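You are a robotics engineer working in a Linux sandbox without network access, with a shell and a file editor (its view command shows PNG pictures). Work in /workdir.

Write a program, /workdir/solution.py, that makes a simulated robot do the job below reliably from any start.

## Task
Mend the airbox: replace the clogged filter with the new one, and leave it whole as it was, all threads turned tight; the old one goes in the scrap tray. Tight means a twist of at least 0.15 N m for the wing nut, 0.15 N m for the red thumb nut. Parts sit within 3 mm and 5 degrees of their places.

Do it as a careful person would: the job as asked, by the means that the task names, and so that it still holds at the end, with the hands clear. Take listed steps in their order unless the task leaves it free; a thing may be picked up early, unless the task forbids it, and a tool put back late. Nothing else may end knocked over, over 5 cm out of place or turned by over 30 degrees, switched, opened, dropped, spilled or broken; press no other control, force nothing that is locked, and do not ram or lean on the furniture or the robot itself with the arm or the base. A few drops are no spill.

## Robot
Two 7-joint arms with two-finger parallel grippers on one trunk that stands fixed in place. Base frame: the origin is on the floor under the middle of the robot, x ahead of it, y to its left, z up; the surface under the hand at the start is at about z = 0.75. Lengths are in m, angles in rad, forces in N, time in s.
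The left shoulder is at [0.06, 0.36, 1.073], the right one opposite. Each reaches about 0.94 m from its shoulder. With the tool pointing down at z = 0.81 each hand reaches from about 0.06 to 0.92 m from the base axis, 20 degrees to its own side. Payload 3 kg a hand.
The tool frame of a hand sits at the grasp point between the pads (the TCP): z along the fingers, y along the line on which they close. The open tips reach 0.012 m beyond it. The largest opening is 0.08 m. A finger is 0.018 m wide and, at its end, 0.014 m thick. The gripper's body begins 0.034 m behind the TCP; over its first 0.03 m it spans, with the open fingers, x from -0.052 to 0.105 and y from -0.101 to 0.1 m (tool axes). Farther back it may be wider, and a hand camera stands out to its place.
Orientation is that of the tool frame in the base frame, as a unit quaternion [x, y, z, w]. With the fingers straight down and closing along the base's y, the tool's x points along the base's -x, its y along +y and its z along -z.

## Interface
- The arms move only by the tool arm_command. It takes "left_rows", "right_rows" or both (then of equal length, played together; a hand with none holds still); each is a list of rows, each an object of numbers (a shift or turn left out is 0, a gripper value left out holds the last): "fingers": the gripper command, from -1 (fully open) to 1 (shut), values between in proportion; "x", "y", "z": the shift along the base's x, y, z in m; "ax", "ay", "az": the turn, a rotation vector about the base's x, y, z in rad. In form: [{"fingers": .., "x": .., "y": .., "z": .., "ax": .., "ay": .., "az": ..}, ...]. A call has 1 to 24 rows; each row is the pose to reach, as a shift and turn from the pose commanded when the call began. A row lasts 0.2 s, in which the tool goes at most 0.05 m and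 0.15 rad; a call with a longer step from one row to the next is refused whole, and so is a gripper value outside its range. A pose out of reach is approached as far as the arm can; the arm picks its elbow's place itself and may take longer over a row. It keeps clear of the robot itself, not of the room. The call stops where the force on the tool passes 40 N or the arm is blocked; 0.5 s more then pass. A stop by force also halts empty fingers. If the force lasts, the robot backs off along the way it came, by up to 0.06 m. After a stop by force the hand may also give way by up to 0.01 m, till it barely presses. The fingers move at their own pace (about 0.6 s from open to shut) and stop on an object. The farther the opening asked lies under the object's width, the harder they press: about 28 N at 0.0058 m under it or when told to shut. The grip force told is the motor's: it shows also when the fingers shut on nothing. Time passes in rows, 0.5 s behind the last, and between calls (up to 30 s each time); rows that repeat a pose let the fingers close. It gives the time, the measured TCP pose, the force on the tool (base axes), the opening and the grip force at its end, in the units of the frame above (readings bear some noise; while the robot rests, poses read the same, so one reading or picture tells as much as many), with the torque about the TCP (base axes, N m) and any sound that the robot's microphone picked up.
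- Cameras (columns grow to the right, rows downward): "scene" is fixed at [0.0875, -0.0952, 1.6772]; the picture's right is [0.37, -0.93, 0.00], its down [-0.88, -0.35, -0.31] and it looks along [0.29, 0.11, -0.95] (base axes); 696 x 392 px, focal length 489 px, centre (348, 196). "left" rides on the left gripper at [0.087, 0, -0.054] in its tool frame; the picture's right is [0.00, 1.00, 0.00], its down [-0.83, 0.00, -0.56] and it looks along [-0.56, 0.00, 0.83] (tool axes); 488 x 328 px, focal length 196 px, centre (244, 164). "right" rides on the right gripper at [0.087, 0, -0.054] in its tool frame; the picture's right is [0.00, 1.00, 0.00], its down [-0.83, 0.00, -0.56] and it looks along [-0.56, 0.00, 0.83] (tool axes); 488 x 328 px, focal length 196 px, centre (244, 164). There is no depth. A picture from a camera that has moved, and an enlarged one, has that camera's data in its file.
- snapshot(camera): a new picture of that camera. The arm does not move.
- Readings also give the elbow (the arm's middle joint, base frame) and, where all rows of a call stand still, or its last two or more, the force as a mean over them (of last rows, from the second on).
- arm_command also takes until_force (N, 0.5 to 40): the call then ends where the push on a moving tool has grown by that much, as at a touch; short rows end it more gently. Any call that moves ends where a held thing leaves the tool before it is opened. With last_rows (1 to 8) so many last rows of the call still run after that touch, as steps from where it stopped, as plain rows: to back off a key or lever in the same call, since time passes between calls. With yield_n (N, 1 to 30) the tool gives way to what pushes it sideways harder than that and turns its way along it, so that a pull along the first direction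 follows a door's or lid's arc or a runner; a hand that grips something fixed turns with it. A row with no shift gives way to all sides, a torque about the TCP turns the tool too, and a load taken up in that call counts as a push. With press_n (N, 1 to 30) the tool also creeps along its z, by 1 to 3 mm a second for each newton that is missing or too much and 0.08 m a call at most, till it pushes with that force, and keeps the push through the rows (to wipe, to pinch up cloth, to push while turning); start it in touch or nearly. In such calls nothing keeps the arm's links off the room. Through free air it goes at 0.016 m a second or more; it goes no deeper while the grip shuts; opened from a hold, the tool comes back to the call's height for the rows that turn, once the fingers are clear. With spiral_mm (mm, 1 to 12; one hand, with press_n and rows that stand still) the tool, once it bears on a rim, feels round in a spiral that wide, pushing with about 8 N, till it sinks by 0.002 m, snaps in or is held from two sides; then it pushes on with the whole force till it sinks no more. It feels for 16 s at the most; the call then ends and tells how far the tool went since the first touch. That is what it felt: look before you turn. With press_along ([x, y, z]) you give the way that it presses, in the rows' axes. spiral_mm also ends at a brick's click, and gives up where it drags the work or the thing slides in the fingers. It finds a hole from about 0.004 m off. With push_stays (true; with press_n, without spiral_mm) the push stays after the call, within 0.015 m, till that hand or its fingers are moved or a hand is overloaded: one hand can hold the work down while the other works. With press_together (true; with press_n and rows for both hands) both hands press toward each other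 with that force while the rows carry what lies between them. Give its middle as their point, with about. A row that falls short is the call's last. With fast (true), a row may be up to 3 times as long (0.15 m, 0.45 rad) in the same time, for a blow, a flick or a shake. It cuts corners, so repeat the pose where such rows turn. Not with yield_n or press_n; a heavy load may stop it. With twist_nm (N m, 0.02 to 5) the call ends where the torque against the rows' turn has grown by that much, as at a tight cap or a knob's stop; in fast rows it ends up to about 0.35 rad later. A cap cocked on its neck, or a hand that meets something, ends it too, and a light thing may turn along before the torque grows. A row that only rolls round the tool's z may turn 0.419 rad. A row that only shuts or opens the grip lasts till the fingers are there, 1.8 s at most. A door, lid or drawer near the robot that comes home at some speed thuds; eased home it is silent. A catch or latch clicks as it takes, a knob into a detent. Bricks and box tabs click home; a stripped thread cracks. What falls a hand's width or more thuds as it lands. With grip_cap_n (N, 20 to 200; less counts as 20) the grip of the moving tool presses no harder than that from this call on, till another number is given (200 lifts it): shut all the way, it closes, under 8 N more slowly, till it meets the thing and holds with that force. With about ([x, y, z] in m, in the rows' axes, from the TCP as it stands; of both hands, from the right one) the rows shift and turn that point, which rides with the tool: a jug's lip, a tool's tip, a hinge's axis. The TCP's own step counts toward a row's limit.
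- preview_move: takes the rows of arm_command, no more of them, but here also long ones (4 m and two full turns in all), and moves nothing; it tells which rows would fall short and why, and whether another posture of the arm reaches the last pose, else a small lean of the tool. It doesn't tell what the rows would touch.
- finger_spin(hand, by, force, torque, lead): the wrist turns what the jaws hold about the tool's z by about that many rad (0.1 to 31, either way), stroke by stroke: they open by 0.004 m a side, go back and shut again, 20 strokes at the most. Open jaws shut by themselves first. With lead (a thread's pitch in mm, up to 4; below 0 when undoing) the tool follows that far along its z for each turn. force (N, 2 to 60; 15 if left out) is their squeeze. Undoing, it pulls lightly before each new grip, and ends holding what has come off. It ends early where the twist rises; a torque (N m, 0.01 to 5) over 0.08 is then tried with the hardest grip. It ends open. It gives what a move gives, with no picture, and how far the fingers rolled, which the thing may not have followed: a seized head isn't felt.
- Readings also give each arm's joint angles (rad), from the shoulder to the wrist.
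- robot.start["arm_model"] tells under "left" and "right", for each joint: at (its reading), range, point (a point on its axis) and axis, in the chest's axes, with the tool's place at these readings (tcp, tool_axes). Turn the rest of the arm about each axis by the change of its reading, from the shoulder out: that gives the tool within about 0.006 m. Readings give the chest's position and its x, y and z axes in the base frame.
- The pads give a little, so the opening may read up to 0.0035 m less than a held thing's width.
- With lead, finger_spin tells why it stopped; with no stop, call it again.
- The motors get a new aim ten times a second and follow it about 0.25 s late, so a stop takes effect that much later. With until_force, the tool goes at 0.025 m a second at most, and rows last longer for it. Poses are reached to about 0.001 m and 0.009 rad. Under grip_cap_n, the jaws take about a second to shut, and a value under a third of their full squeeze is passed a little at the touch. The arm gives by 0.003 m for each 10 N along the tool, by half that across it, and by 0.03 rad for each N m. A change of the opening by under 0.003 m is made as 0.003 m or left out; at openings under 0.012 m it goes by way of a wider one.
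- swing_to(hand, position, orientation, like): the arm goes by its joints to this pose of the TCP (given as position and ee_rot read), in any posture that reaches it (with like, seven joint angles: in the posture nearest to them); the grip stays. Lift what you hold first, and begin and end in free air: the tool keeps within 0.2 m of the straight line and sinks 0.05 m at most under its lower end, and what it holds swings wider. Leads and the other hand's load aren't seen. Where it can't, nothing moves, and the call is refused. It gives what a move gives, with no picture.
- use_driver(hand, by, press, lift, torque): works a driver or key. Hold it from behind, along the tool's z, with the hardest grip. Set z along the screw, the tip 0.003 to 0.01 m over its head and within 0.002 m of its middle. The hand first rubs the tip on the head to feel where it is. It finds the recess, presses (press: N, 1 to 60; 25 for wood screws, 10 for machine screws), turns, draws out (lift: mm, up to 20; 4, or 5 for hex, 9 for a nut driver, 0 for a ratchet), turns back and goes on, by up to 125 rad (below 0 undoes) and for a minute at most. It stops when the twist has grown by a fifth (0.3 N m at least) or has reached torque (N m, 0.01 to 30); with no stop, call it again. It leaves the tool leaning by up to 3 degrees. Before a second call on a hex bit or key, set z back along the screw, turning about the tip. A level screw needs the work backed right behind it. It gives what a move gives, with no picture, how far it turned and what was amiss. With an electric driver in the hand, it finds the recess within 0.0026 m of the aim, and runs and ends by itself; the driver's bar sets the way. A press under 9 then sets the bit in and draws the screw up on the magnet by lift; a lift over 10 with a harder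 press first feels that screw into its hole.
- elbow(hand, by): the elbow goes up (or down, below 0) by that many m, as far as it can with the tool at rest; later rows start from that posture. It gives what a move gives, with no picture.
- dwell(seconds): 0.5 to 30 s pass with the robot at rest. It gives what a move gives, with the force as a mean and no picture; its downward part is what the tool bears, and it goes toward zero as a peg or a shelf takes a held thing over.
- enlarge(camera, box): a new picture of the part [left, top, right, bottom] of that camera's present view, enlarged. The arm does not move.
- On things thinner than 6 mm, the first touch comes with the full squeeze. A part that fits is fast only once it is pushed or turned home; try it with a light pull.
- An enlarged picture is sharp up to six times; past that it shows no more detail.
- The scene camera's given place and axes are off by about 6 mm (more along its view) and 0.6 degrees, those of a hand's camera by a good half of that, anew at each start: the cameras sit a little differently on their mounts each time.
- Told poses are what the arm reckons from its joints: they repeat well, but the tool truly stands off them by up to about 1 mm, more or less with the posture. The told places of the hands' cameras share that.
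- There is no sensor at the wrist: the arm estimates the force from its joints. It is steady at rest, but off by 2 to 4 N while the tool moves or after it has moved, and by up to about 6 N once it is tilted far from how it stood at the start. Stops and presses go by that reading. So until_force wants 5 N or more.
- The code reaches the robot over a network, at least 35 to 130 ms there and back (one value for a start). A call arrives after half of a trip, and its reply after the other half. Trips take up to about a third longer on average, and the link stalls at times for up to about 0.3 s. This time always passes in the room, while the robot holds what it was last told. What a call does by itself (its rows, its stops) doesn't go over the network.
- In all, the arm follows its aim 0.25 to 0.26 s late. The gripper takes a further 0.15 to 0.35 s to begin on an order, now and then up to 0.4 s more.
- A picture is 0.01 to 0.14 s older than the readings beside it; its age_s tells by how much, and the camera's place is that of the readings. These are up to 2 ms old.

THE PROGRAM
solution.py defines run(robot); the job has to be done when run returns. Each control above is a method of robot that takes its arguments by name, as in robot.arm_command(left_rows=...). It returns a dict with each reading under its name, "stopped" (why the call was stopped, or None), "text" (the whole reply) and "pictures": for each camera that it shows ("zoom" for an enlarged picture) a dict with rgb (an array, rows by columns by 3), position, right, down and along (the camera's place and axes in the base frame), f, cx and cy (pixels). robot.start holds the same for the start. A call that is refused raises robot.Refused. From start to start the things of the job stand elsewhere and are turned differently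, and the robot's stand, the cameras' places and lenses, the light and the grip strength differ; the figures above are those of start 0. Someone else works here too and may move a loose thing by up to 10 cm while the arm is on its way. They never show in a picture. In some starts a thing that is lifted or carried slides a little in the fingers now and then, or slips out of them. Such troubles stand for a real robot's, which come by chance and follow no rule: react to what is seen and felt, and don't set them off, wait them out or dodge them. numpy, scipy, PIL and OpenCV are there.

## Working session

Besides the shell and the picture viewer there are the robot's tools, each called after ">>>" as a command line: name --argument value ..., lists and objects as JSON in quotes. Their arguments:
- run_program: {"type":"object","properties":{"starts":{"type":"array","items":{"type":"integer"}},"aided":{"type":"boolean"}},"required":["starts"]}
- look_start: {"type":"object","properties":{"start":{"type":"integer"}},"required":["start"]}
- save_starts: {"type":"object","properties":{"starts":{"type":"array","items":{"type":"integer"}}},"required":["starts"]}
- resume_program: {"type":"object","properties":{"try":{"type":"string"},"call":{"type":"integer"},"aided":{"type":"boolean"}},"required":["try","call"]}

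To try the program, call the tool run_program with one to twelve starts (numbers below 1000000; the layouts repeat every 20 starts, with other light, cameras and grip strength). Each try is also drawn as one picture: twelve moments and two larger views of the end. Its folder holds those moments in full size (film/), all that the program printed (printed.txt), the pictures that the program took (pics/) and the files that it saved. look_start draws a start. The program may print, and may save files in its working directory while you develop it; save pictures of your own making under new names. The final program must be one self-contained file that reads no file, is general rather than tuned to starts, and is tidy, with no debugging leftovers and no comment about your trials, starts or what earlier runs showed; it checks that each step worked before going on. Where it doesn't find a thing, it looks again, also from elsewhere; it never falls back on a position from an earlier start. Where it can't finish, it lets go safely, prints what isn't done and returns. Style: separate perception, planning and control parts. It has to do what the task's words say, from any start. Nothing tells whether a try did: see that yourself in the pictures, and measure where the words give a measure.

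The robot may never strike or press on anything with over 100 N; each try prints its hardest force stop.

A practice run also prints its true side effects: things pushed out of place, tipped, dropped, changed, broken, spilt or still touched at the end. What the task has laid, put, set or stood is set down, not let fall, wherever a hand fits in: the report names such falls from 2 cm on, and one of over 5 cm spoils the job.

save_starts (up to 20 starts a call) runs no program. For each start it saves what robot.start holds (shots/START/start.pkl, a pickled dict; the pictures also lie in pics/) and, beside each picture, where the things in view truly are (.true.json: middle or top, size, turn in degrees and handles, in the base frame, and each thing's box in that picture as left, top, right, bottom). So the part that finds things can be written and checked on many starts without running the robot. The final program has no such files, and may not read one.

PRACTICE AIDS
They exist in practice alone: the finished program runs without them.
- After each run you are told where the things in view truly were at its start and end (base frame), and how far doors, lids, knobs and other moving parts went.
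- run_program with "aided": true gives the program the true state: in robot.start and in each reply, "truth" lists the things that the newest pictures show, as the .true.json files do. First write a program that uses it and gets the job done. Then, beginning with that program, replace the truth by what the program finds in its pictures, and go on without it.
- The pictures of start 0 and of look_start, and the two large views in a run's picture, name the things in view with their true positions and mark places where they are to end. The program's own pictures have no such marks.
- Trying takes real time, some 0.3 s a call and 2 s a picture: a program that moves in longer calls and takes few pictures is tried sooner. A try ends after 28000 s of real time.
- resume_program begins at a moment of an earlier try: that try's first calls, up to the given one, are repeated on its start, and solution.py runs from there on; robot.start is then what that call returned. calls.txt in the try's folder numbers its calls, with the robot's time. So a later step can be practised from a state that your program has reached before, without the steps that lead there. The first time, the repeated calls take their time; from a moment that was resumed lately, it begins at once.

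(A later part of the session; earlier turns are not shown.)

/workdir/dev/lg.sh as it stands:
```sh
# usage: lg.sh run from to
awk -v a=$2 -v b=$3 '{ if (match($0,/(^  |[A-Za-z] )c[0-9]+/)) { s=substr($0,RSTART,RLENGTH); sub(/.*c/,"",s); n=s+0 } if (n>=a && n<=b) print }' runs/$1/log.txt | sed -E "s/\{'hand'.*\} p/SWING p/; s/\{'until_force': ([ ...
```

>>> run_program --starts '[76,77,78,79,80,81,82,83,84,85,86,87]' --aided true

```text
start 76: the program ran to its end; ended at 1061 s after 693 calls; force stops 0; side effects: none; picture: runs/030_start76/film.png
truly, at the start (base frame, m): air filter housing middle [0.49, -0.044, 0.795], turned -93.0 degrees; new filter middle [0.447, -0.278, 0.779], turned 117.0 degrees; housing cover middle [0.476, -0.043, 0.836], turned -93.0 degrees; red thumb nut middle [0.481, 0.037, 0.833], turned -93.0 degrees; red thumb nut middle [0.471, -0.123, 0.833], turned -93.0 degrees; scrap tray top [0.487, 0.181, 0.754], turned -99.0 degrees; scrap tray middle [0.487, 0.181, 0.765], turned -99.0 degrees; airbox leaflet middle [0.712, -0.054, 0.883], turned -94.0 degrees
truly, at the end (base frame, m): air filter housing middle [0.49, -0.048, 0.795], turned -93.0 degrees; housing cover middle [0.476, -0.047, 0.836], turned -94.0 degrees; red thumb nut middle [0.481, 0.033, 0.833], turned -99.0 degrees; red thumb nut middle [0.472, -0.127, 0.833], turned -117.0 degrees; clogged filter middle [0.488, 0.181, 0.783], turned -90.0 degrees; scrap tray top [0.487, 0.181, 0.754], turned -99.0 degrees; airbox leaflet middle [0.715, -0.055, 0.883], turned -94.0 degrees; scrap tray middle [0.487, 0.181, 0.765], turned -99.0 degrees
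The wing nut bears 0.27 N m.
The right thumb nut bears 0.31 N m.
The left thumb nut bears 0.27 N m.
The airbox is mended.
cpu 62

start 77: the program ran to its end; ended at 1142 s after 738 calls; force stops 0; side effects: none; picture: runs/030_start77/film.png
truly, at the start (base frame, m): air filter housing middle [0.399, 0.022, 0.795], turned -94.0 degrees; new filter middle [0.427, -0.255, 0.779], turned -159.0 degrees; housing cover middle [0.385, 0.023, 0.836], turned -94.0 degrees; red thumb nut middle [0.391, 0.103, 0.833], turned -94.0 degrees; red thumb nut middle [0.379, -0.057, 0.833], turned -94.0 degrees; scrap tray top [0.311, 0.214, 0.754], turned -89.0 degrees; airbox leaflet middle [0.661, 0.019, 0.883], turned -100.0 degrees
truly, at the end (base frame, m): air filter housing middle [0.401, 0.02, 0.795], turned -94.0 degrees; housing cover middle [0.387, 0.021, 0.836], turned -94.0 degrees; red thumb nut middle [0.391, 0.101, 0.833], turned -119.0 degrees; red thumb nut middle [0.381, -0.059, 0.833], turned -113.0 degrees; clogged filter middle [0.311, 0.214, 0.783], turned -90.0 degrees; scrap tray top [0.311, 0.214, 0.754], turned -89.0 degrees; scrap tray middle [0.311, 0.214, 0.765], turned -89.0 degrees; airbox leaflet middle [0.661, 0.019, 0.883], turned -100.0 degrees
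The wing nut bears 0.29 N m.
The right thumb nut bears 0.19 N m.
The left thumb nut bears 0.25 N m.
The airbox is mended.
cpu 61

start 78: the program ran to its end; ended at 1144 s after 751 calls; force stops 0; side effects: none; picture: runs/030_start78/film.png
truly, at the start (base frame, m): air filter housing middle [0.462, -0.004, 0.795], turned -93.0 degrees; new filter middle [0.447, -0.265, 0.779], turned 42.0 degrees; housing cover middle [0.448, -0.004, 0.836], turned -93.0 degrees; red thumb nut middle [0.452, 0.076, 0.833], turned -93.0 degrees; red thumb nut middle [0.443, -0.083, 0.833], turned -93.0 degrees; scrap tray top [0.503, 0.276, 0.754], turned -105.0 degrees; scrap tray middle [0.503, 0.276, 0.765], turned -105.0 degrees; airbox leaflet middle [0.717, -0.009, 0.883], turned -94.0 degrees
truly, at the end (base frame, m): air filter housing middle [0.458, -0.011, 0.795], turned -85.0 degrees; housing cover middle [0.444, -0.012, 0.836], turned -85.0 degrees; red thumb nut middle [0.437, 0.068, 0.833], turned -46.0 degrees; red thumb nut middle [0.451, -0.092, 0.833], turned -90.0 degrees; clogged filter middle [0.502, 0.278, 0.783], turned -90.0 degrees; scrap tray top [0.503, 0.276, 0.754], turned -105.0 degrees; airbox leaflet middle [0.717, -0.009, 0.883], turned -94.0 degrees
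The wing nut bears 0.30 N m.
The right thumb nut bears 0.24 N m.
The left thumb nut bears 0.26 N m.
The airbox is mended.
cpu 69

start 79: the program ran to its end; ended at 1108 s after 721 calls; force stops 0; side effects: none; picture: runs/030_start79/film.png
truly, at the start (base frame, m): air filter housing middle [0.473, -0.176, 0.795], turned -88.0 degrees; new filter middle [0.404, -0.419, 0.779], turned -12.0 degrees; housing cover middle [0.459, -0.176, 0.836], turned -88.0 degrees; red thumb nut middle [0.456, -0.096, 0.833], turned -88.0 degrees; red thumb nut middle [0.462, -0.256, 0.833], turned -88.0 degrees; scrap tray top [0.506, 0.043, 0.754], turned -64.0 degrees; airbox leaflet middle [0.775, -0.109, 0.883], turned -104.0 degrees; scrap tray middle [0.506, 0.043, 0.765], turned -64.0 degrees
truly, at the end (base frame, m): air filter housing middle [0.471, -0.176, 0.795], turned -87.0 degrees; housing cover middle [0.458, -0.177, 0.836], turned -87.0 degrees; red thumb nut middle [0.453, -0.097, 0.833], turned -141.0 degrees; red thumb nut middle [0.461, -0.257, 0.833], turned -124.0 degrees; clogged filter middle [0.506, 0.043, 0.783], turned -90.0 degrees; scrap tray top [0.506, 0.043, 0.754], turned -64.0 degrees; scrap tray middle [0.506, 0.043, 0.765], turned -64.0 degrees; airbox leaflet middle [0.775, -0.109, 0.883], turned -104.0 degrees
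The wing nut bears 0.28 N m.
The right thumb nut bears 0.26 N m.
The left thumb nut bears 0.35 N m.
The airbox is mended.
cpu 64

start 80: the program ran to its end; ended at 1157 s after 730 calls; force stops 0; side effects: none; picture: runs/030_start80/film.png
truly, at the start (base frame, m): air filter housing middle [0.377, -0.069, 0.795], turned -103.0 degrees; new filter middle [0.349, -0.277, 0.779], turned -87.0 degrees; housing cover middle [0.364, -0.065, 0.836], turned -103.0 degrees; red thumb nut middle [0.382, 0.012, 0.833], turned -103.0 degrees; red thumb nut middle [0.345, -0.143, 0.833], turned -103.0 degrees; scrap tray top [0.348, 0.138, 0.754], turned -95.0 degrees; airbox leaflet middle [0.647, -0.074, 0.883], turned -96.0 degrees; scrap tray middle [0.348, 0.138, 0.765], turned -95.0 degrees
truly, at the end (base frame, m): air filter housing middle [0.374, -0.071, 0.795], turned -99.0 degrees; housing cover middle [0.36, -0.069, 0.836], turned -99.0 degrees; red thumb nut middle [0.372, 0.01, 0.833], turned -104.0 degrees; red thumb nut middle [0.347, -0.148, 0.833], turned -113.0 degrees; clogged filter middle [0.35, 0.139, 0.783], turned -90.0 degrees; scrap tray top [0.348, 0.138, 0.754], turned -95.0 degrees; scrap tray middle [0.348, 0.138, 0.765], turned -95.0 degrees; airbox leaflet middle [0.647, -0.074, 0.883], turned -96.0 degrees
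The wing nut bears 0.30 N m.
The right thumb nut bears 0.30 N m.
The left thumb nut bears 0.24 N m.
The airbox is mended.
cpu 61

start 81: the program ran to its end; ended at 1133 s after 733 calls; force stops 0; side effects: none; picture: runs/030_start81/film.png
truly, at the start (base frame, m): air filter housing middle [0.394, -0.065, 0.795], turned -104.0 degrees; new filter middle [0.385, -0.295, 0.779], turned -45.0 degrees; housing cover middle [0.38, -0.062, 0.836], turned -104.0 degrees; red thumb nut middle [0.4, 0.016, 0.833], turned -104.0 degrees; red thumb nut middle [0.361, -0.139, 0.833], turned -104.0 degrees; scrap tray top [0.413, 0.193, 0.754], turned -81.0 degrees; airbox leaflet middle [0.656, 0.055, 0.883], turned -86.0 degrees; scrap tray middle [0.413, 0.193, 0.765], turned -81.0 degrees
truly, at the end (base frame, m): air filter housing middle [0.38, -0.066, 0.795], turned -120.0 degrees; housing cover middle [0.368, -0.059, 0.836], turned -120.0 degrees; red thumb nut middle [0.408, 0.01, 0.833], turned -146.0 degrees; red thumb nut middle [0.327, -0.128, 0.833], turned -128.0 degrees; clogged filter middle [0.415, 0.193, 0.783], turned -90.0 degrees; scrap tray top [0.413, 0.193, 0.754], turned -81.0 degrees; scrap tray middle [0.413, 0.193, 0.765], turned -81.0 degrees; airbox leaflet middle [0.656, 0.055, 0.883], turned -86.0 degrees
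The wing nut bears 0.30 N m.
The right thumb nut bears 0.22 N m.
The left thumb nut bears 0.37 N m.
The airbox is mended.
cpu 74

start 82: the program ran to its end; ended at 1346 s after 878 calls; force stops 1, the hardest at 42 N; side effects: none; picture: runs/030_start82/film.png
truly, at the start (base frame, m): air filter housing middle [0.469, -0.102, 0.795], turned -83.0 degrees; new filter middle [0.507, -0.424, 0.779], turned -100.0 degrees; housing cover middle [0.455, -0.103, 0.836], turned -83.0 degrees; red thumb nut middle [0.446, -0.024, 0.833], turned -83.0 degrees; red thumb nut middle [0.464, -0.183, 0.833], turned -83.0 degrees; scrap tray top [0.423, 0.146, 0.754], turned -64.0 degrees; airbox leaflet middle [0.746, -0.084, 0.883], turned -83.0 degrees; scrap tray middle [0.423, 0.146, 0.765], turned -64.0 degrees
truly, at the end (base frame, m): air filter housing middle [0.578, -0.338, 0.795], turned -174.0 degrees; housing cover middle [0.577, -0.324, 0.836], turned -174.0 degrees; red thumb nut middle [0.497, -0.333, 0.833], turned 155.0 degrees; clogged filter middle [0.45, 0.233, 0.783], turned -108.0 degrees; scrap tray top [0.452, 0.234, 0.754], turned -83.0 degrees; airbox leaflet middle [0.753, -0.08, 0.883], turned -83.0 degrees
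The wing nut bears 0.30 N m.
The right thumb nut bears 0.21 N m.
Stopped: the cover was not found. Not done: fit the left thumb nut.
cpu 115

start 83: the program ran to its end; ended at 1167 s after 717 calls; force stops 0; side effects: none; picture: runs/030_start83/film.png
truly, at the start (base frame, m): air filter housing middle [0.369, 0.045, 0.795], turned -92.0 degrees; new filter middle [0.424, -0.173, 0.779], turned 11.0 degrees; housing cover middle [0.355, 0.046, 0.836], turned -92.0 degrees; red thumb nut middle [0.358, 0.126, 0.833], turned -92.0 degrees; red thumb nut middle [0.352, -0.034, 0.833], turned -92.0 degrees; scrap tray top [0.381, 0.297, 0.754], turned -100.0 degrees; scrap tray middle [0.381, 0.297, 0.765], turned -100.0 degrees; airbox leaflet middle [0.6, 0.126, 0.883], turned -83.0 degrees
truly, at the end (base frame, m): air filter housing middle [0.366, 0.049, 0.795], turned -92.0 degrees; housing cover middle [0.353, 0.05, 0.836], turned -92.0 degrees; red thumb nut middle [0.355, 0.129, 0.833], turned -116.0 degrees; red thumb nut middle [0.349, -0.031, 0.833], turned -93.0 degrees; clogged filter middle [0.384, 0.297, 0.783], turned -90.0 degrees; scrap tray top [0.381, 0.297, 0.754], turned -100.0 degrees; airbox leaflet middle [0.602, 0.131, 0.883], turned -83.0 degrees; scrap tray middle [0.381, 0.297, 0.765], turned -100.0 degrees
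The wing nut bears 0.30 N m.
The right thumb nut bears 0.27 N m.
The left thumb nut bears 0.25 N m.
The airbox is mended.
cpu 60

start 84: the program ran to its end; ended at 1071 s after 695 calls; force stops 0; side effects: none; picture: runs/030_start84/film.png
truly, at the start (base frame, m): air filter housing middle [0.531, 0.0, 0.795], turned -102.0 degrees; new filter middle [0.561, -0.269, 0.779], turned 127.0 degrees; housing cover middle [0.517, 0.003, 0.836], turned -102.0 degrees; red thumb nut middle [0.534, 0.081, 0.833], turned -102.0 degrees; red thumb nut middle [0.5, -0.075, 0.833], turned -102.0 degrees; scrap tray top [0.535, 0.227, 0.754], turned -123.0 degrees; scrap tray middle [0.535, 0.227, 0.765], turned -123.0 degrees; airbox leaflet middle [0.816, -0.068, 0.883], turned -85.0 degrees
truly, at the end (base frame, m): air filter housing middle [0.53, 0.004, 0.795], turned -102.0 degrees; housing cover middle [0.516, 0.007, 0.836], turned -103.0 degrees; red thumb nut middle [0.533, 0.085, 0.833], turned -138.0 degrees; red thumb nut middle [0.499, -0.072, 0.833], turned -118.0 degrees; clogged filter middle [0.535, 0.227, 0.783], turned -90.0 degrees; scrap tray top [0.535, 0.227, 0.754], turned -123.0 degrees; scrap tray middle [0.535, 0.227, 0.765], turned -123.0 degrees
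The wing nut bears 0.29 N m.
The right thumb nut bears 0.20 N m.
The left thumb nut bears 0.27 N m.
The airbox is mended.
cpu 60

start 85: the program ran to its end; ended at 1064 s after 714 calls; force stops 0; side effects: none; picture: runs/030_start85/film.png
truly, at the start (base frame, m): air filter housing middle [0.486, -0.03, 0.795], turned -93.0 degrees; new filter middle [0.572, -0.237, 0.779], turned -133.0 degrees; housing cover middle [0.472, -0.029, 0.836], turned -93.0 degrees; red thumb nut middle [0.476, 0.05, 0.833], turned -93.0 degrees; red thumb nut middle [0.468, -0.109, 0.833], turned -93.0 degrees; scrap tray top [0.502, 0.164, 0.754], turned -84.0 degrees; airbox leaflet middle [0.701, 0.099, 0.883], turned -93.0 degrees; scrap tray middle [0.502, 0.164, 0.765], turned -84.0 degrees
truly, at the end (base frame, m): air filter housing middle [0.486, -0.031, 0.795], turned -93.0 degrees; new filter middle [0.472, -0.029, 0.783], turned -121.0 degrees; housing cover middle [0.471, -0.03, 0.836], turned -92.0 degrees; red thumb nut middle [0.475, 0.05, 0.833], turned -17.0 degrees; red thumb nut middle [0.468, -0.11, 0.833], turned 24.0 degrees; clogged filter middle [0.502, 0.163, 0.783], turned -90.0 degrees; scrap tray top [0.502, 0.164, 0.754], turned -84.0 degrees; scrap tray middle [0.502, 0.164, 0.765], turned -84.0 degrees; airbox leaflet middle [0.701, 0.099, 0.883], turned -93.0 degrees
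The wing nut bears 0.28 N m.
The right thumb nut bears 0.31 N m.
The left thumb nut bears 0.20 N m.
The airbox is mended.
cpu 60

start 86: the program ran to its end; ended at 1137 s after 735 calls; force stops 0; side effects: none; picture: runs/030_start86/film.png
truly, at the start (base frame, m): air filter housing middle [0.358, -0.081, 0.795], turned -100.0 degrees; new filter middle [0.355, -0.277, 0.779], turned -106.0 degrees; housing cover middle [0.344, -0.079, 0.836], turned -100.0 degrees; red thumb nut middle [0.359, 0.0, 0.833], turned -100.0 degrees; red thumb nut middle [0.33, -0.157, 0.833], turned -100.0 degrees; scrap tray top [0.391, 0.166, 0.754], turned -86.0 degrees; scrap tray middle [0.391, 0.166, 0.765], turned -86.0 degrees; airbox leaflet middle [0.607, -0.136, 0.883], turned -93.0 degrees
truly, at the end (base frame, m): air filter housing middle [0.354, -0.084, 0.795], turned -102.0 degrees; housing cover middle [0.341, -0.08, 0.836], turned -102.0 degrees; red thumb nut middle [0.357, -0.003, 0.833], turned -119.0 degrees; red thumb nut middle [0.324, -0.159, 0.833], turned 26.0 degrees; clogged filter middle [0.392, 0.165, 0.783], turned -90.0 degrees; scrap tray top [0.391, 0.166, 0.754], turned -86.0 degrees; airbox leaflet middle [0.607, -0.136, 0.883], turned -93.0 degrees; scrap tray middle [0.391, 0.166, 0.765], turned -86.0 degrees
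The wing nut bears 0.31 N m.
The right thumb nut bears 0.30 N m.
The left thumb nut bears 0.19 N m.
The airbox is mended.
cpu 60

start 87: the program ran to its end; ended at 1103 s after 692 calls; force stops 11, the hardest at 51 N; side effects: none; picture: runs/030_start87/film.png
truly, at the start (base frame, m): air filter housing middle [0.445, -0.007, 0.795], turned -70.0 degrees; new filter middle [0.383, -0.252, 0.779], turned 170.0 degrees; housing cover middle [0.431, -0.012, 0.836], turned -70.0 degrees; red thumb nut middle [0.405, 0.064, 0.833], turned -70.0 degrees; red thumb nut middle [0.458, -0.087, 0.833], turned -70.0 degrees; scrap tray top [0.474, 0.258, 0.754], turned -92.0 degrees; scrap tray middle [0.474, 0.258, 0.765], turned -92.0 degrees; airbox leaflet middle [0.689, 0.117, 0.883], turned -92.0 degrees
truly, at the end (base frame, m): air filter housing middle [0.538, -0.263, 0.795], turned 150.0 degrees; housing cover middle [0.546, -0.25, 0.836], turned 150.0 degrees; red thumb nut middle [0.569, 0.186, 0.759], turned -90.0 degrees; red thumb nut middle [0.476, -0.211, 0.838], turned -10.0 degrees; clogged filter middle [0.473, 0.257, 0.783], turned -90.0 degrees; scrap tray top [0.474, 0.258, 0.754], turned -92.0 degrees; airbox leaflet middle [0.689, 0.117, 0.883], turned -92.0 degrees; scrap tray middle [0.474, 0.258, 0.765], turned -92.0 degrees
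The wing nut bears 0.30 N m.
Stopped: the cover was not found. Not done: fit the right thumb nut; fit the left thumb nut.
cpu 84
```

```bash
cd /workdir; python3 dev/sum.py 030; grep -n "MOVED\|STEP" runs/030_start82/log.txt | tail -8 | cut -c1-150;  grep -n "MOVED\|STEP" runs/030_start87/log.txt | tail -12 | cut -c1-150
```

```text
start76 wn=0.27 rt=0.31 lt=0.27 | step 12
start77 wn=0.29 rt=0.19 lt=0.25 | step 12
start78 wn=0.30 miss:rtc524 felt=-0.8 H:rtc532 exc544(0.75 e2 t4/0) rt=0.24 lt=0.26 | step 12
start79 wn=0.28 rt=0.26 lt=0.35 | step 12
start80 miss:wnc365 felt=-1.6 wn=0.30 miss:rtc521 felt=-1.2 rt=0.30 lt=0.24 | step 12
start81 SLIP:rtc81 H:rtc83 cl1 exc101(0.76 e1 t3/0) wn=0.30 miss:rtc513 felt=-1.6 H:rtc521 exc532(0.78 e1 t0/0) rt=0.22 STALE:rtc713 lt=0.37 | step 12
start82 S STALE:epc317 low:epc318=0.35 H:epc318 STALE:epc322 cl2 exc330(0.78 e1 t1/0) miss:wnc381 felt=0.7 wn=0.30 rt=0.21 lt=0.26 MOVED:af782 low:cc783=0.22 H:cc783 STALE:rtc787 STALE:cc787 STALE:nfc787 STALE:hc787 MOVED:af787 SLIP:ltc787 H:ltc789 cl2 exc801(0.78 e1 t0/0) STALE:rtc812 STALE:cc812 STALE:cfc812 STALE:nfc812 STALE:stc812 STALE:hc812 MOVED:af812 MOVED:st812 low:cc812=0.19 H:cc812 STALE:rtc815 STALE:cc815 STALE:nfc815 STALE:hc815 MOVED:af815 low:cc816=0.26 STALE:rtc818 STALE:cc818 STALE:nfc818 STALE:hc818 MOVED:af818 low:cc819=0.19 STALE:rtc821 STALE:cc821 STALE:nfc821 STALE:hc821 MOVED:af821 low:cc822=0.12 STALE:rtc825 MOVED:af825 SLIP:ltc825 H:ltc827 cl2 exc840(0.80 e0 t3/0) STALE:cc853 STALE:nfc853 STALE:hc853 MOVED:af853 low:cc853=0.17 H:cc853 STALE:rtc856 STALE:cc856 STALE:nfc856 STALE:hc856 MOVED:af856 low:cc857=0.28 STALE:rtc859 STALE:cc859 STALE:nfc859 STALE:hc859 MOVED:af859 low:cc860=0.26 STALE:rtc862 STALE:cc862 STALE:hc862 MOVED:af862 low:cc863=0.23 STALE:rtc867 STALE:cc867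 STALE:nfc867 STALE:hc867 MOVED:af867 low:cc868=0.24 HARDc871 | step 12
start83 S wn=0.30 rt=0.27 miss:ltc620 felt=-0.5 lt=0.25 | step 12
start84 wn=0.29 rt=0.20 lt=0.27 | step 12
start85 wn=0.28 rt=0.31 lt=0.20 | step 12
start86 wn=0.31 rt=0.30 lt=0.19 | step 12
start87 wn=0.30 miss:rtc498 felt=-0.4 H:rtc506 exc518(0.78 e1 t0/0) rt=0.31 MOVED:af640 low:cc641=0.24 H:cc641 STALE:cc644 STALE:nfc644 STALE:hc644 MOVED:af644 low:cc645=0.22 STALE:nfc647 STALE:hc647 MOVED:af647 low:cc648=0.21 STALE:nfc650 STALE:hc650 MOVED:af650 low:cc651=0.20 STALE:cc656 STALE:nfc656 STALE:hc656 MOVED:af656 low:cc657=0.24 HARDc659 HARDc661 HARDc663 S HARDc669 HARDc671 HARDc673 HARDc675 HARDc677 HARDc679 S HARDc684 HARDc688 | step 11
834:   MOVED 818 air filter housing [0.452, -0.038, 0.956] -106.0 [0.402, -0.107, 0.954] -17.0
841:   MOVED 821 air filter housing [0.402, -0.107, 0.954] -17.0 [0.463, -0.145, 0.944] 69.0
846:   MOVED 825 air filter housing [0.463, -0.145, 0.944] 69.0 [0.461, -0.077, 0.795] 74.0
875:   MOVED 853 air filter housing [0.461, -0.077, 0.795] 74.0 [0.398, 0.033, 0.813] 126.0
884:   MOVED 856 air filter housing [0.398, 0.033, 0.813] 126.0 [0.428, -0.114, 0.928] -179.0
891:   MOVED 859 air filter housing [0.428, -0.114, 0.928] -179.0 [0.475, -0.133, 0.927] -94.0
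897:   MOVED 862 air filter housing [0.475, -0.133, 0.927] -94.0 [0.497, -0.086, 0.927] -5.0
906:   MOVED 867 air filter housing [0.497, -0.086, 0.927] -5.0 [0.391, 0.001, 0.927] 115.0
209:STEP c234 5
230:STEP c255 6
255:STEP c280 7
281:STEP c307 8
306:STEP c333 9
436:STEP c451 10
461:STEP c477 11
628:   MOVED 640 air filter housing [0.452, -0.011, 0.795] -76.0 [0.455, -0.02, 0.812] -76.0
636:   MOVED 644 air filter housing [0.455, -0.02, 0.812] -76.0 [0.42, 0.055, 0.96] -92.0
641:   MOVED 647 air filter housing [0.42, 0.055, 0.96] -92.0 [0.451, -0.045, 0.926] -72.0
646:   MOVED 650 air filter housing [0.451, -0.045, 0.926] -72.0 [0.471, -0.001, 0.925] 19.0
655:   MOVED 656 air filter housing [0.471, -0.001, 0.925] 19.0 [0.401, 0.029, 0.976] 140.0
```

```bash
cd /workdir; sh dev/lg.sh 030_start87 485 530 170; echo ....; sh dev/lg.sh 030_start87 618 642 170
```

```text
  c485 t767 n1  p[0.3597,0.3215,0.7659] y-0.26 F[-2.0,0.2,-0.3] w0.0225 g43.4 q1.0,-0.1  
  c486 t768 n3  p[0.3591,0.3214,0.7903] y-0.26 F[-1.5,0.3,-0.7] w0.0225 g42.9 q1.0,-0.1  
  c487 t770 n4  p[0.3587,0.3212,0.8886] y-0.26 F[0.0,1.2,-0.8] w0.0225 g42.7 q0.8,-0.1  
  c488 t772 n8  p[0.4094,0.1171,0.889] y0.04 F[-1.4,0.9,-0.3] w0.0225 g43.2 q0.4,-0.1  
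  c489 t774 n8  p[0.4598,-0.0877,0.8888] y0.34 F[-0.4,0.9,-0.1] w0.0225 g43.3 q0.1,-0.2  
  c490 t775 n1  p[0.46,-0.0877,0.8771] y0.34 F[-0.4,0.0,0.4] w0.0225 g42.7 q0.2,-0.2  
sight c492 cover at[0.4325,-0.0115,0.82] yaw19.3 err[0.5 0.5 0. ] tyaw20.0 tilt0 0.6297
hold c493 right thumb nut at[0.4589,-0.0878,0.8614] yaw19.5 err[-0.09  0.26  0.42] tyaw6.0 tilt0 0.8047 p[ 1.05  0.34 15.68] r[-0.    0.11 -0.  ]
stud c494 [-0.2   0.01  0.  ] 0.7348
  c495 t778 n1  p[0.4597,-0.0877,0.8701] y0.34 F[-0.8,0.0,0.5] w0.0225 g43.3 q0.2,-0.2  
  c496 t778 n1 uf8 p[0.4598,-0.0873,0.8613] y0.34 F[-1.0,0.3,0.6] w0.0225 g42.9 q0.2,-0.2  
  c497 t779 n1 uf8 p[0.4599,-0.0874,0.8546] y0.34 F[-1.2,0.5,0.5] w0.0225 g42.6 q0.2,-0.2  
  c498 t781 n5 uf6 p[0.4602,-0.0872,0.8506] y0.34 F[-1.3,0.3,0.7] w0.0225 g42.8 q0.2,-0.2 STOP5 touch
fit c498 right thumb nut 0.0047 [ 0.38 -0.23]
  c499 t798 n2 {'press_n': 8,'spiral_mm': 3} p[0.4608,-0.0908,0.8455] y0.34 F[3.2,3.3,6.5] w0.0225 g42.8 q0.2,-0.1  
felt c499 right thumb nut -0.0004 [ 0.98 -3.83]
  c500 t800 n1  p[0.4607,-0.0908,0.8455] y0.34 F[-0.6,0.6,-0.3] w0.0366 g0.1 q0.2,-0.1  
  c501 t801 n4  p[0.4589,-0.0927,0.8867] y0.34 F[0.2,0.7,-0.8] w0.0366 g0.0 q0.1,-0.1  
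  c504 t803 n4  p[0.4586,-0.0924,0.8864] y1.92 F[-0.7,0.8,-1.2] w0.0366 g0.0 q0.1,0.0  
rise c506 right thumb nut at[0.4598,-0.0912,0.8306] yaw19.5 err[-0.24 -0.22  0.62] tyaw5.0 tilt0 0.7761 0.0066
HUNT c506 right thumb nut
  c507 t805 n5  p[0.4587,-0.0918,1.0224] y1.91 F[-0.8,1.0,0.1] w0.0366 g0.0 q-0.1,0.0  
  c508 t807 n8  p[0.4277,-0.0521,1.0234] y0.95 F[0.0,0.0,-0.2] w0.0366 g0.1 q-0.1,0.1  
  c509 t809 n8  p[0.3978,-0.0117,1.0259] y-0.01 F[-0.5,0.5,-0.3] w0.0366 g0.1 q-0.1,0.3  
sight c511 cover at[0.4359,-0.0147,0.82] yaw18.5 err[0.95 0.35 0.  ] tyaw18.0 tilt0 0.8090
  c512 t814 n4  p[0.476,-0.0943,1.0253] y-0.00 F[-0.2,1.5,0.0] w0.0366 g0.1 q-0.1,0.1  
  c513 t815 n4  p[0.4754,-0.095,0.9306] y-0.01 F[-0.3,0.1,-0.2] w0.0366 g0.1 q0.1,0.2  
  c516 t817 n8  p[0.4692,-0.1073,0.9305] y-1.05 F[0.6,1.1,-0.1] w0.0366 g0.0 q0.0,0.1  
examined c518 right thumb nut at[0.4602,-0.0907,0.8305] yaw2.8 err[0.26 0.27 0.51] tyaw5.0 tilt0 0.0077 [0.4603,-0.0907,0.8424] 0.7891
  c519 t825 n11  p[0.4604,-0.0912,0.931] y0.33 F[-0.8,0.1,-0.7] w0.0366 g0.1 q0.0,0.2  
  c520 t826 n2  p[0.4607,-0.091,0.8912] y0.32 F[-1.1,1.0,-0.4] w0.0366 g0.2 q0.1,0.2  
sight c522 right thumb nut at[0.4599,-0.091,0.8305] yaw2.8 err[-0.09 -0.02  0.51] tyaw5.0 tilt0 0.7741
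grip c522 right thumb nut [0.46,-0.091,0.847,0.323,0.0]
  c523 t828 n5 uf8 p[0.4596,-0.0916,0.8684] y0.32 F[-0.8,1.3,0.1] w0.0366 g0.0 q0.2,0.1  
  c524 t830 n6 uf8 p[0.4602,-0.0914,0.8463] y0.32 F[-0.5,0.9,0.1] w0.0366 g0.0 q0.2,0.1  
  c525 t833 n11  p[0.4597,-0.0912,0.8451] y-2.88 F[-0.8,0.0,-0.5] w0.0228 g42.8 q0.3,0.6  
  c526 t837 n17  p[0.4606,-0.0916,0.8447] y-0.59 F[1.6,0.7,4.2] w0.0228 g42.6 q0.2,-0.0  
  c527 t843 n23  p[0.4598,-0.0911,0.8445] y-0.64 F[-2.1,0.5,3.1] w0.0228 g43.0 q0.2,-0.1  
  c528 t850 n23  p[0.4602,-0.0915,0.844] y-0.66 F[-0.4,-0.5,2.5] w0.0223 g42.9 q0.2,-0.1  
  c529 t856 n23  p[0.4603,-0.0918,0.8432] y-0.65 F[-1.4,0.7,4.0] w0.0223 g42.7 q0.2,-0.1  
  c530 t862 n23  p[0.4601,-0.0916,0.8426] y-0.65 F[-0.4,1.4,1.0] w0.0225 g42.7 q0.2,-0.1  
....
  c618 t1006 n9  p[0.459,-0.0086,0.9199] y0.24 F[-0.2,0.1,0.3] w0.0361 g0.0 q0.2,0.6  
  c619 t1007 n0 SWING p[0.4591,-0.0087,0.9199] y0.25 F[-0.2,0.3,0.4] w0.0361 g0.0 q0.2,0.6  
sight c621 cover at[0.4389,-0.0135,0.82] yaw13.9 err[-0.07  0.5   0.  ] tyaw14.0 tilt0 0.7303
  c622 t1010 n3  p[0.457,-0.0929,0.9196] y0.24 F[0.1,0.7,-0.6] w0.0361 g0.1 q0.0,0.6  
  c623 t1011 n2  p[0.4567,-0.0918,0.887] y0.24 F[-0.3,1.0,1.0] w0.0361 g0.1 q0.1,0.6  
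  c626 t1012 n4  p[0.4568,-0.0919,0.8872] y1.82 F[-0.5,-0.5,0.6] w0.0361 g0.1 q0.2,0.8  
rise c628 right thumb nut at[0.4583,-0.0927,0.829] yaw-53.4 err[ 0.29 -0.67  1.01] tyaw146.0 tilt0 0.7567 0.0050
  c629 t1014 n1  p[0.4568,-0.0918,0.8898] y1.81 F[-0.2,-0.2,0.3] w0.0361 g0.1 q0.2,0.8  
  c630 t1015 n4  p[0.4569,-0.092,0.8899] y0.23 F[-0.5,0.6,-0.1] w0.0361 g0.0 q0.1,0.6  
  c631 t1016 n1  p[0.4581,-0.0924,0.8897] y0.24 F[-0.3,0.5,0.2] w0.0361 g0.0 q0.1,0.6  
sight c633 right thumb nut at[0.4576,-0.0919,0.829] yaw-53.4 err[-0.44  0.08  1.01] tyaw146.0 tilt0 0.7764
  c634 t1017 n1  p[0.4577,-0.0916,0.89] y0.24 F[-0.5,0.4,0.1] w0.0361 g0.0 q0.1,0.6  
grip c634 right thumb nut [0.458,-0.092,0.845,0.243,0.0]
  c635 t1018 n5 uf8 p[0.4576,-0.0916,0.867] y0.24 F[0.3,0.5,1.2] w0.0361 g0.1 q0.2,0.6  
  c636 t1020 n6 uf8 p[0.4581,-0.0926,0.8448] y0.24 F[0.5,0.6,0.9] w0.0361 g0.0 q0.3,0.5  
  c637 t1021 n1  p[0.4581,-0.0924,0.8449] y0.24 F[0.4,0.8,1.0] w0.023 g42.7 q0.3,0.5  
  c638 t1023 n3  p[0.4573,-0.0927,0.8703] y0.24 F[0.8,0.3,-7.3] w0.0232 g43.1 q0.2,0.6  
  c639 t1024 n1  p[0.4582,-0.092,0.8767] y0.24 F[0.9,0.2,-7.6] w0.0235 g42.9 q0.2,0.6  
   MOVED 640 air filter housing [0.452,-0.011,0.795] -76.0 [0.455,-0.02,0.812] -76.0
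sight c641 cover at[0.4351,-0.0214,0.82] yaw13.6 err[ -4.86  -5.45 -16.  ] tyaw14.0 tilt10 0.2446
HUNT c641 cover
  c642 t1026 n5  p[0.4584,-0.092,1.0261] y0.24 F[0.3,0.1,-7.0] w0.0235 g42.8 q-0.2,0.6  
```

```bash
cd /workdir; sh dev/lg.sh 030_start82 760 790 170
```

```text
  c760 t1181 n10  p[0.4694,-0.0705,0.9199] y1.48 F[1.9,-1.7,-0.7] w0.0364 g0.1 q0.1,0.5  
  c761 t1184 n10  p[0.4809,-0.095,0.92] y0.15 F[2.0,-1.7,-1.3] w0.0364 g0.2 q0.1,0.4  
sight c763 cover at[0.4615,-0.0984,0.82] yaw10.0 err[ 0.48 -0.4   0.  ] tyaw10.0 tilt0 0.7197
  c764 t1186 n3  p[0.4462,-0.022,0.92] y0.17 F[1.9,-1.3,-0.4] w0.0364 g0.0 q0.1,0.5  
  c765 t1187 n2  p[0.4459,-0.0216,0.8864] y0.17 F[3.2,-1.3,-1.5] w0.0364 g0.0 q0.2,0.4  
  c768 t1189 n4  p[0.4464,-0.0213,0.8866] y1.74 F[2.7,0.5,2.1] w0.0364 g0.1 q0.3,0.6  
rise c770 left thumb nut at[0.4466,-0.0213,0.8303] yaw-32.7 err[-0.35 -1.35  1.32] tyaw34.0 tilt0 0.7539 0.0063
  c771 t1190 n1  p[0.4466,-0.0213,0.891] y1.74 F[3.0,-0.5,-1.3] w0.0364 g0.1 q0.2,0.6  
  c772 t1191 n0 SWING p[0.4466,-0.0213,0.891] y1.74 F[3.0,-0.4,-1.3] w0.0364 g0.1 q0.2,0.6  
  c773 t1193 n4  p[0.4464,-0.0214,0.8913] y0.17 F[2.0,-1.5,-1.4] w0.0364 g0.2 q0.2,0.4  
sight c775 left thumb nut at[0.4462,-0.0208,0.8303] yaw-32.7 err[-0.75 -0.75  1.32] tyaw34.0 tilt0 0.7728
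  c776 t1194 n1  p[0.4462,-0.0211,0.891] y0.18 F[2.7,-0.6,-1.1] w0.0364 g0.0 q0.2,0.4  
grip c776 left thumb nut [0.446,-0.021,0.846,0.174,0.0]
  c777 t1195 n5 uf8 p[0.4459,-0.0204,0.8682] y0.18 F[1.7,-2.4,2.0] w0.0364 g0.0 q0.3,0.4  
  c778 t1197 n6 uf8 p[0.4458,-0.0205,0.8468] y0.18 F[0.8,-0.6,-0.8] w0.0364 g0.1 q0.3,0.4  
  c779 t1198 n1  p[0.4458,-0.0206,0.8468] y0.17 F[1.6,-1.3,-1.1] w0.0224 g33.7 q0.3,0.4  
  c780 t1200 n3  p[0.4466,-0.0201,0.8705] y0.17 F[3.0,0.2,-8.8] w0.0224 g34.2 q0.3,0.4  
  c781 t1200 n1  p[0.4474,-0.0197,0.8773] y0.17 F[2.0,-1.6,-9.5] w0.0224 g34.2 q0.2,0.4  
   MOVED 782 air filter housing [0.475,-0.097,0.795] -80.0 [0.472,-0.088,0.813] -81.0
sight c783 cover at[0.4511,-0.0838,0.82] yaw8.8 err[ -8.92  12.22 -18.  ] tyaw8.0 tilt9 0.2291
HUNT c783 cover
  c784 t1203 n5  p[0.4471,-0.0187,1.0263] y0.17 F[3.6,0.4,-10.8] w0.0228 g34.2 q-0.0,0.4  
  c785 t1204 n3  p[0.4271,-0.0985,1.0278] y-0.01 F[1.6,-0.5,0.0] w0.0058 g0.0 q-0.3,0.4  
  c786 t1206 n0 {'seconds': 1.5} p[0.4261,-0.0983,1.0259] y-0.01 F[2.3,-1.7,0.0] w0.0 g23.7 q-0.3,0.4  thud,thud
STALE c787 right thumb nut [ 0.48 -0.18] -> [0.382,-0.133,0.833] -115.0 0
STALE c787 cover [ 0.46 -0.1 ] -> [0.394,-0.054,0.836] -98.0 0
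STALE c787 new filter [ 0.47 -0.1 ] -> [0.393,-0.054,0.783] -95.0 0
STALE c787 housing [ 0.46 -0.1 ] -> [0.408,-0.056,0.795] -98.0 0
   MOVED 787 air filter housing [0.472,-0.088,0.813] -81.0 [0.408,-0.056,0.795] -98.0
SLIPPED c787 left thumb nut [ 0.43 -0.1   1.03] T([0.382,-0.133,0.833],-115.0,0) H([0.408,-0.056],-98.0)
  c788 t1208 n1  p[0.4261,-0.0983,1.0259] y-0.01 F[2.2,-1.7,0.0] w0.036 g0.0 q-0.3,0.4  
  c789 t1209 n3  p[0.4259,-0.098,1.071] y-0.01 F[1.8,-0.3,-1.3] w0.036 g0.0 q-0.3,0.4  
HUNT c789 left thumb nut
  c790 t1210 n2  p[0.3859,-0.0986,1.0706] y-0.01 F[3.6,-0.4,0.3] w0.036 g0.1 q-0.4,0.4  
```

```bash
cd /workdir; sh dev/lg.sh 030_start87 530 618 150 | grep -v "^step.* 0.0[0-4][0-9]* " | sed 's/right thumb nut//' | cut -c1-140
```

```text
  c530 t862 n23  p[0.4601,-0.0916,0.8426] y-0.65 F[-0.4,1.4,1.0] w0.0225 g42.7 q0.2,-0.1  
  c531 t869 n23  p[0.4604,-0.0919,0.8419] y-0.66 F[2.0,-1.2,0.8] w0.0225 g43.1 q0.2,-0.1  
  c532 t875 n23  p[0.4601,-0.0916,0.8415] y-0.68 F[-1.1,0.8,2.6] w0.0228 g42.9 q0.2,-0.1  
  c533 t881 n23  p[0.4603,-0.0913,0.8408] y-0.68 F[-1.1,0.0,2.4] w0.023 g43.0 q0.2,-0.1  
  c534 t887 n22  p[0.4603,-0.091,0.8404] y-0.13 F[-1.6,0.1,3.5] w0.023 g43.3 q0.2,-0.0  
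spun c534  [-0.06,-0.15,-0.22,-0.18,-0.14,-0.13,-0.22,-0.23,-0.21] 3.5000
  c535 t888 n1  p[0.4603,-0.091,0.8404] y-0.13 F[-1.0,1.2,0.8] w0.023 g43.3 q0.2,-0.0  
  c536 t889 n1  p[0.4602,-0.091,0.8403] y-0.13 F[-1.0,0.9,0.7] w0.0361 g0.1 q0.2,-0.0  
  c537 t890 n2  p[0.4603,-0.0909,0.8404] y-0.21 F[-0.9,0.2,0.6] w0.0361 g0.0 q0.2,-0.0  
  c538 t891 n2  p[0.4605,-0.0912,0.8404] y-0.29 F[-0.6,0.1,0.2] w0.0361 g0.0 q0.2,-0.1  
  c539 t892 n2  p[0.4604,-0.091,0.8403] y-0.37 F[-0.2,0.4,0.3] w0.0361 g0.0 q0.2,-0.1  
  c540 t893 n2  p[0.4596,-0.0923,0.8404] y-0.45 F[-0.1,0.3,-0.2] w0.0361 g0.1 q0.2,-0.1  
  c541 t894 n2  p[0.4597,-0.0922,0.8404] y-0.53 F[-0.6,-0.1,-0.2] w0.0361 g0.1 q0.2,-0.1  
  c542 t895 n2  p[0.4597,-0.0921,0.8403] y-0.60 F[-1.0,0.5,-0.1] w0.0361 g0.1 q0.2,-0.2  
  c543 t896 n2  p[0.4595,-0.0916,0.8401] y-0.12 F[-0.3,0.2,0.0] w0.0361 g0.1 q0.2,-0.1  
  c544 t896 n1  p[0.4596,-0.0919,0.8401] y-0.13 F[-0.2,0.2,-0.1] w0.0361 g0.1 q0.2,-0.1  
  c545 t900 n12  p[0.46,-0.0915,0.8406] y-2.94 F[0.2,0.9,0.4] w0.0228 g42.7 q0.3,0.5  
  c546 t901 n2  p[0.46,-0.0915,0.8406] y-3.08 F[-3.2,-1.2,9.1] w0.0228 g42.7 q0.3,0.5  
step c546  3.3600 -0.1201 -0.0600 9.1000 0.8406
  c547 t902 n2  p[0.4603,-0.0913,0.8406] y3.07 F[-2.9,-0.9,8.0] w0.0228 g43.7 q0.3,0.5  
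  c548 t903 n2  p[0.4603,-0.0912,0.8406] y2.93 F[-2.1,-1.0,8.1] w0.0228 g42.2 q0.3,0.4  
step c548  3.0800 -0.0785 -0.0400 8.1000 0.8406
  c549 t904 n2  p[0.4604,-0.0912,0.8406] y2.79 F[-4.0,-0.1,7.7] w0.0228 g43.3 q0.3,0.4  
step c549  2.9400 -0.0208 0.1000 7.7000 0.8406
  c550 t905 n2  p[0.4604,-0.0912,0.8406] y2.64 F[-2.9,-1.4,8.6] w0.0228 g43.4 q0.3,0.4  
step c550  2.8000 -0.0394 0.1300 8.6000 0.8406
  c551 t906 n2  p[0.4605,-0.0911,0.8405] y2.51 F[-1.9,-1.9,8.0] w0.0228 g42.5 q0.3,0.4  
step c551  2.6600 0.0604 0.1300 8.0000 0.8405
  c552 t907 n2  p[0.4605,-0.0911,0.8405] y2.37 F[-3.0,-1.1,7.2] w0.0228 g43.0 q0.3,0.4  
  c553 t908 n2  p[0.4605,-0.0911,0.8405] y2.22 F[-3.0,-0.5,7.3] w0.0228 g42.8 q0.3,0.3  
step c553  2.3800 -0.0475 0.1800 7.3000 0.8405
  c554 t909 n2  p[0.4606,-0.0911,0.8405] y2.08 F[0.3,0.7,6.8] w0.0228 g43.3 q0.3,0.3  
step c554  2.2400 -0.0837 0.0800 6.8000 0.8405
  c555 t910 n2  p[0.4606,-0.0911,0.8404] y1.95 F[0.9,0.8,6.1] w0.0228 g43.2 q0.3,0.2  
step c555  2.1000 -0.0488 -0.0200 6.1000 0.8404
  c556 t910 n2  p[0.4606,-0.0911,0.8404] y1.80 F[0.8,0.6,6.2] w0.0228 g42.7 q0.2,0.2  
step c556  1.9600 -0.0482 0.0600 6.2000 0.8404
  c557 t912 n2  p[0.4606,-0.091,0.8403] y1.66 F[0.5,0.9,6.3] w0.0228 g42.8 q0.2,0.2  
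step c557  1.8200 -0.0436 0.1800 6.3000 0.8403
  c558 t912 n2  p[0.4606,-0.091,0.8403] y1.52 F[0.9,0.7,6.4] w0.0228 g42.8 q0.2,0.2  
step c558  1.6800 -0.1038 0.0800 6.4000 0.8403
  c559 t913 n2  p[0.4606,-0.091,0.8402] y1.39 F[0.5,1.0,6.0] w0.0228 g42.9 q0.2,0.2  
  c560 t914 n2  p[0.4607,-0.091,0.8402] y1.25 F[0.1,1.0,5.3] w0.0228 g43.0 q0.2,0.1  
step c560  1.4000 0.0687 0.2500 5.3000 0.8402
  c561 t915 n2  p[0.4607,-0.091,0.8402] y1.11 F[-0.1,1.0,4.9] w0.0228 g43.1 q0.2,0.1  
  c562 t916 n2  p[0.4607,-0.0911,0.8401] y0.97 F[0.9,1.1,4.8] w0.0228 g42.7 q0.2,0.1  
step c563  1.1200 0.2288 0.3600 4.8000 0.8401 T([0.46,-0.091,0.833],-96.0,0) H([0.448,-0.011],-71.0)
  c564 t917 n2  p[0.4607,-0.0911,0.8401] y0.91 F[-0.2,0.2,5.4] w0.0228 g42.9 q0.2,0.1  
step c565  1.0500 0.3447 0.3900 5.4000 0.8401 T([0.46,-0.091,0.833],-99.0,0) H([0.448,-0.011],-71.0)
  c566 t918 n2  p[0.4607,-0.0911,0.8401] y0.83 F[-0.2,1.0,4.6] w0.0228 g42.9 q0.2,0.1  
step c567  0.9800 0.3072 0.4400 4.6000 0.8401 T([0.46,-0.091,0.833],-103.0,0) H([0.448,-0.011],-71.0)
  c568 t919 n1  p[0.46,-0.0915,0.8401] y0.83 F[0.5,1.1,-1.4] w0.0228 g43.7 q0.2,0.1  
  c569 t923 n10  p[0.46,-0.0917,0.8401] y-2.88 F[-1.3,0.6,1.7] w0.0228 g43.4 q0.3,0.5  
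  c570 t924 n2  p[0.4603,-0.0917,0.84] y-2.95 F[-0.9,-1.0,5.0] w0.0225 g43.3 q0.3,0.5  
step c571  99.0000 0.3398 0.4100 5.0000 0.8400 T([0.459,-0.092,0.833],-104.0,0) H([0.448,-0.011],-72.0)
  c572 t924 n2  p[0.4607,-0.0917,0.8399] y-3.03 F[-0.6,-1.2,5.7] w0.0223 g42.9 q0.3,0.4  
step c573  99.0000 0.3450 0.3100 5.7000 0.8399 T([0.459,-0.092,0.833],-104.0,0) H([0.448,-0.011],-72.0)
  c574 t926 n2  p[0.4607,-0.0917,0.8399] y-3.11 F[-1.9,-1.4,5.1] w0.0223 g42.7 q0.3,0.4  
step c575  99.0000 0.3726 0.4000 5.1000 0.8399 T([0.459,-0.092,0.833],-106.0,0) H([0.448,-0.011],-72.0)
  c576 t926 n2  p[0.4603,-0.0914,0.8398] y3.09 F[0.2,0.5,4.8] w0.0223 g43.0 q0.3,0.4  
step c577  99.0000 0.1830 0.2300 4.8000 0.8398 T([0.459,-0.091,0.833],-110.0,0) H([0.453,-0.01],-75.0)
  c578 t927 n1  p[0.4602,-0.0915,0.8398] y3.09 F[0.1,0.6,1.8] w0.0223 g43.2 q0.3,0.4  
done c579  0.3101 T([0.459,-0.092,0.833],-110.0,0) H([0.453,-0.011],-75.0)
  c580 t929 n1  p[0.4602,-0.0915,0.8398] y3.09 F[-0.6,0.7,0.5] w0.0363 g0.1 q0.3,0.4  
  c581 t930 n4  p[0.4603,-0.0916,0.8849] y3.09 F[0.0,1.1,0.9] w0.0363 g0.1 q0.1,0.5  
  c582 t931 n2  p[0.46,-0.0918,0.9201] y3.09 F[-0.1,1.1,-0.1] w0.0363 g0.1 q0.1,0.5  
  c583 t934 n11  p[0.4578,-0.0504,0.9201] y1.70 F[-0.1,-0.1,-0.4] w0.0363 g0.0 q0.1,0.5  
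  c584 t936 n11  p[0.4552,-0.0082,0.92] y0.32 F[-0.8,-0.2,0.7] w0.0363 g0.1 q0.2,0.4  
sight c586 cover at[0.4397,-0.0135,0.82] yaw14.2 err[0.72 0.47 0.  ] tyaw14.0 tilt0 0.7423
  c587 t939 n3  p[0.4577,-0.092,0.9197] y0.25 F[-1.3,0.9,-0.1] w0.0363 g0.0 q0.0,0.3  
  c588 t940 n1  p[0.4581,-0.0922,0.8916] y0.24 F[-1.0,0.8,0.2] w0.0363 g0.0 q0.1,0.3  
  c591 t941 n4  p[0.4581,-0.092,0.8914] y1.82 F[-0.8,0.6,-0.3] w0.0363 g0.0 q0.1,0.4  
rise c593  at[0.4586,-0.0927,0.8263] yaw-93.2 err[-0.41 -0.66  2.3 ] tyaw-20.0 tilt0 0.7467 0.0023
  c594 t943 n4  p[0.4581,-0.0919,0.8918] y0.24 F[-0.5,0.3,-0.3] w0.0363 g0.1 q0.1,0.3  
  c595 t944 n1  p[0.4586,-0.0933,0.8919] y0.24 F[-0.3,0.2,-0.4] w0.0363 g0.1 q0.1,0.3  
  c596 t944 n1  p[0.4584,-0.0933,0.8869] y0.24 F[0.3,-0.1,-0.1] w0.0363 g0.0 q0.1,0.3  
sight c598  at[0.458,-0.0919,0.8263] yaw-93.2 err[-1.02  0.12  2.3 ] tyaw-20.0 tilt0 0.7718
  c599 t945 n1  p[0.4581,-0.0922,0.8875] y0.24 F[0.4,-0.1,-0.4] w0.0363 g0.1 q0.1,0.3  
grip c599  [0.458,-0.092,0.842,0.248,0.0]
  c600 t947 n5 uf8 p[0.458,-0.092,0.8642] y0.24 F[-0.3,0.4,0.5] w0.0363 g0.1 q0.2,0.3  
  c601 t949 n6 uf8 p[0.4582,-0.092,0.8426] y0.24 F[-0.7,0.3,0.8] w0.0363 g0.0 q0.2,0.3  
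  c602 t951 n5  p[0.4583,-0.0923,0.8429] y-0.53 F[-0.3,0.6,0.9] w0.0228 g42.8 q0.2,0.1  
  c603 t956 n21  p[0.4588,-0.0924,0.8434] y-2.81 F[-2.9,-0.9,13.2] w0.0228 g43.1 q0.4,0.8  
  c604 t957 n1  p[0.4583,-0.0927,0.8434] y-2.81 F[0.1,1.0,-0.8] w0.0228 g43.1 q0.4,0.8  
  c605 t963 n23  p[0.4582,-0.0918,0.8437] y-2.52 F[-0.9,-0.5,1.4] w0.023 g42.5 q0.4,0.9  
  c606 t969 n23  p[0.4579,-0.0921,0.8444] y-2.47 F[-1.7,0.5,4.2] w0.023 g43.6 q0.4,0.9  
  c607 t976 n23  p[0.4579,-0.0925,0.8453] y-2.49 F[-0.6,0.2,3.6] w0.023 g42.5 q0.4,0.9  
  c608 t982 n23  p[0.4578,-0.0917,0.846] y-2.48 F[-2.6,1.6,3.1] w0.0228 g43.2 q0.4,0.9  
  c609 t988 n23  p[0.4576,-0.0922,0.8462] y-2.51 F[-0.1,-0.7,0.1] w0.0225 g42.9 q0.4,0.9  
  c610 t994 n23  p[0.4575,-0.0923,0.8467] y-2.50 F[-0.7,0.1,2.9] w0.0223 g43.0 q0.4,0.9  
  c611 t996 n1  p[0.4574,-0.0919,0.8457] y-2.51 F[0.0,1.6,0.4] w0.0361 g0.0 q0.4,0.9  
  c612 t997 n4  p[0.4585,-0.0928,0.8905] y-2.51 F[-0.5,0.3,-0.5] w0.0361 g0.0 q0.2,1.0  
  c613 t998 n1  p[0.4588,-0.0929,0.9195] y-2.51 F[-0.1,0.0,-0.7] w0.0361 g0.1 q0.1,1.2  
  c614 t1000 n9  p[0.4579,-0.0642,0.9201] y2.59 F[-0.5,1.4,-0.7] w0.0361 g0.0 q0.1,1.0  
  c615 t1001 n0 SWING p[0.4579,-0.0644,0.92] y2.60 F[-0.4,1.1,-0.5] w0.0361 g0.0 q0.1,1.0  
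  c616 t1003 n9  p[0.4586,-0.037,0.9198] y1.42 F[-0.7,0.8,0.4] w0.0361 g0.1 q0.2,0.8  
  c617 t1004 n0 SWING p[0.4587,-0.037,0.9199] y1.42 F[-0.8,1.1,0.7] w0.0361 g0.0 q0.2,0.8  
  c618 t1006 n9  p[0.459,-0.0086,0.9199] y0.24 F[-0.2,0.1,0.3] w0.0361 g0.0 q0.2,0.6  
```

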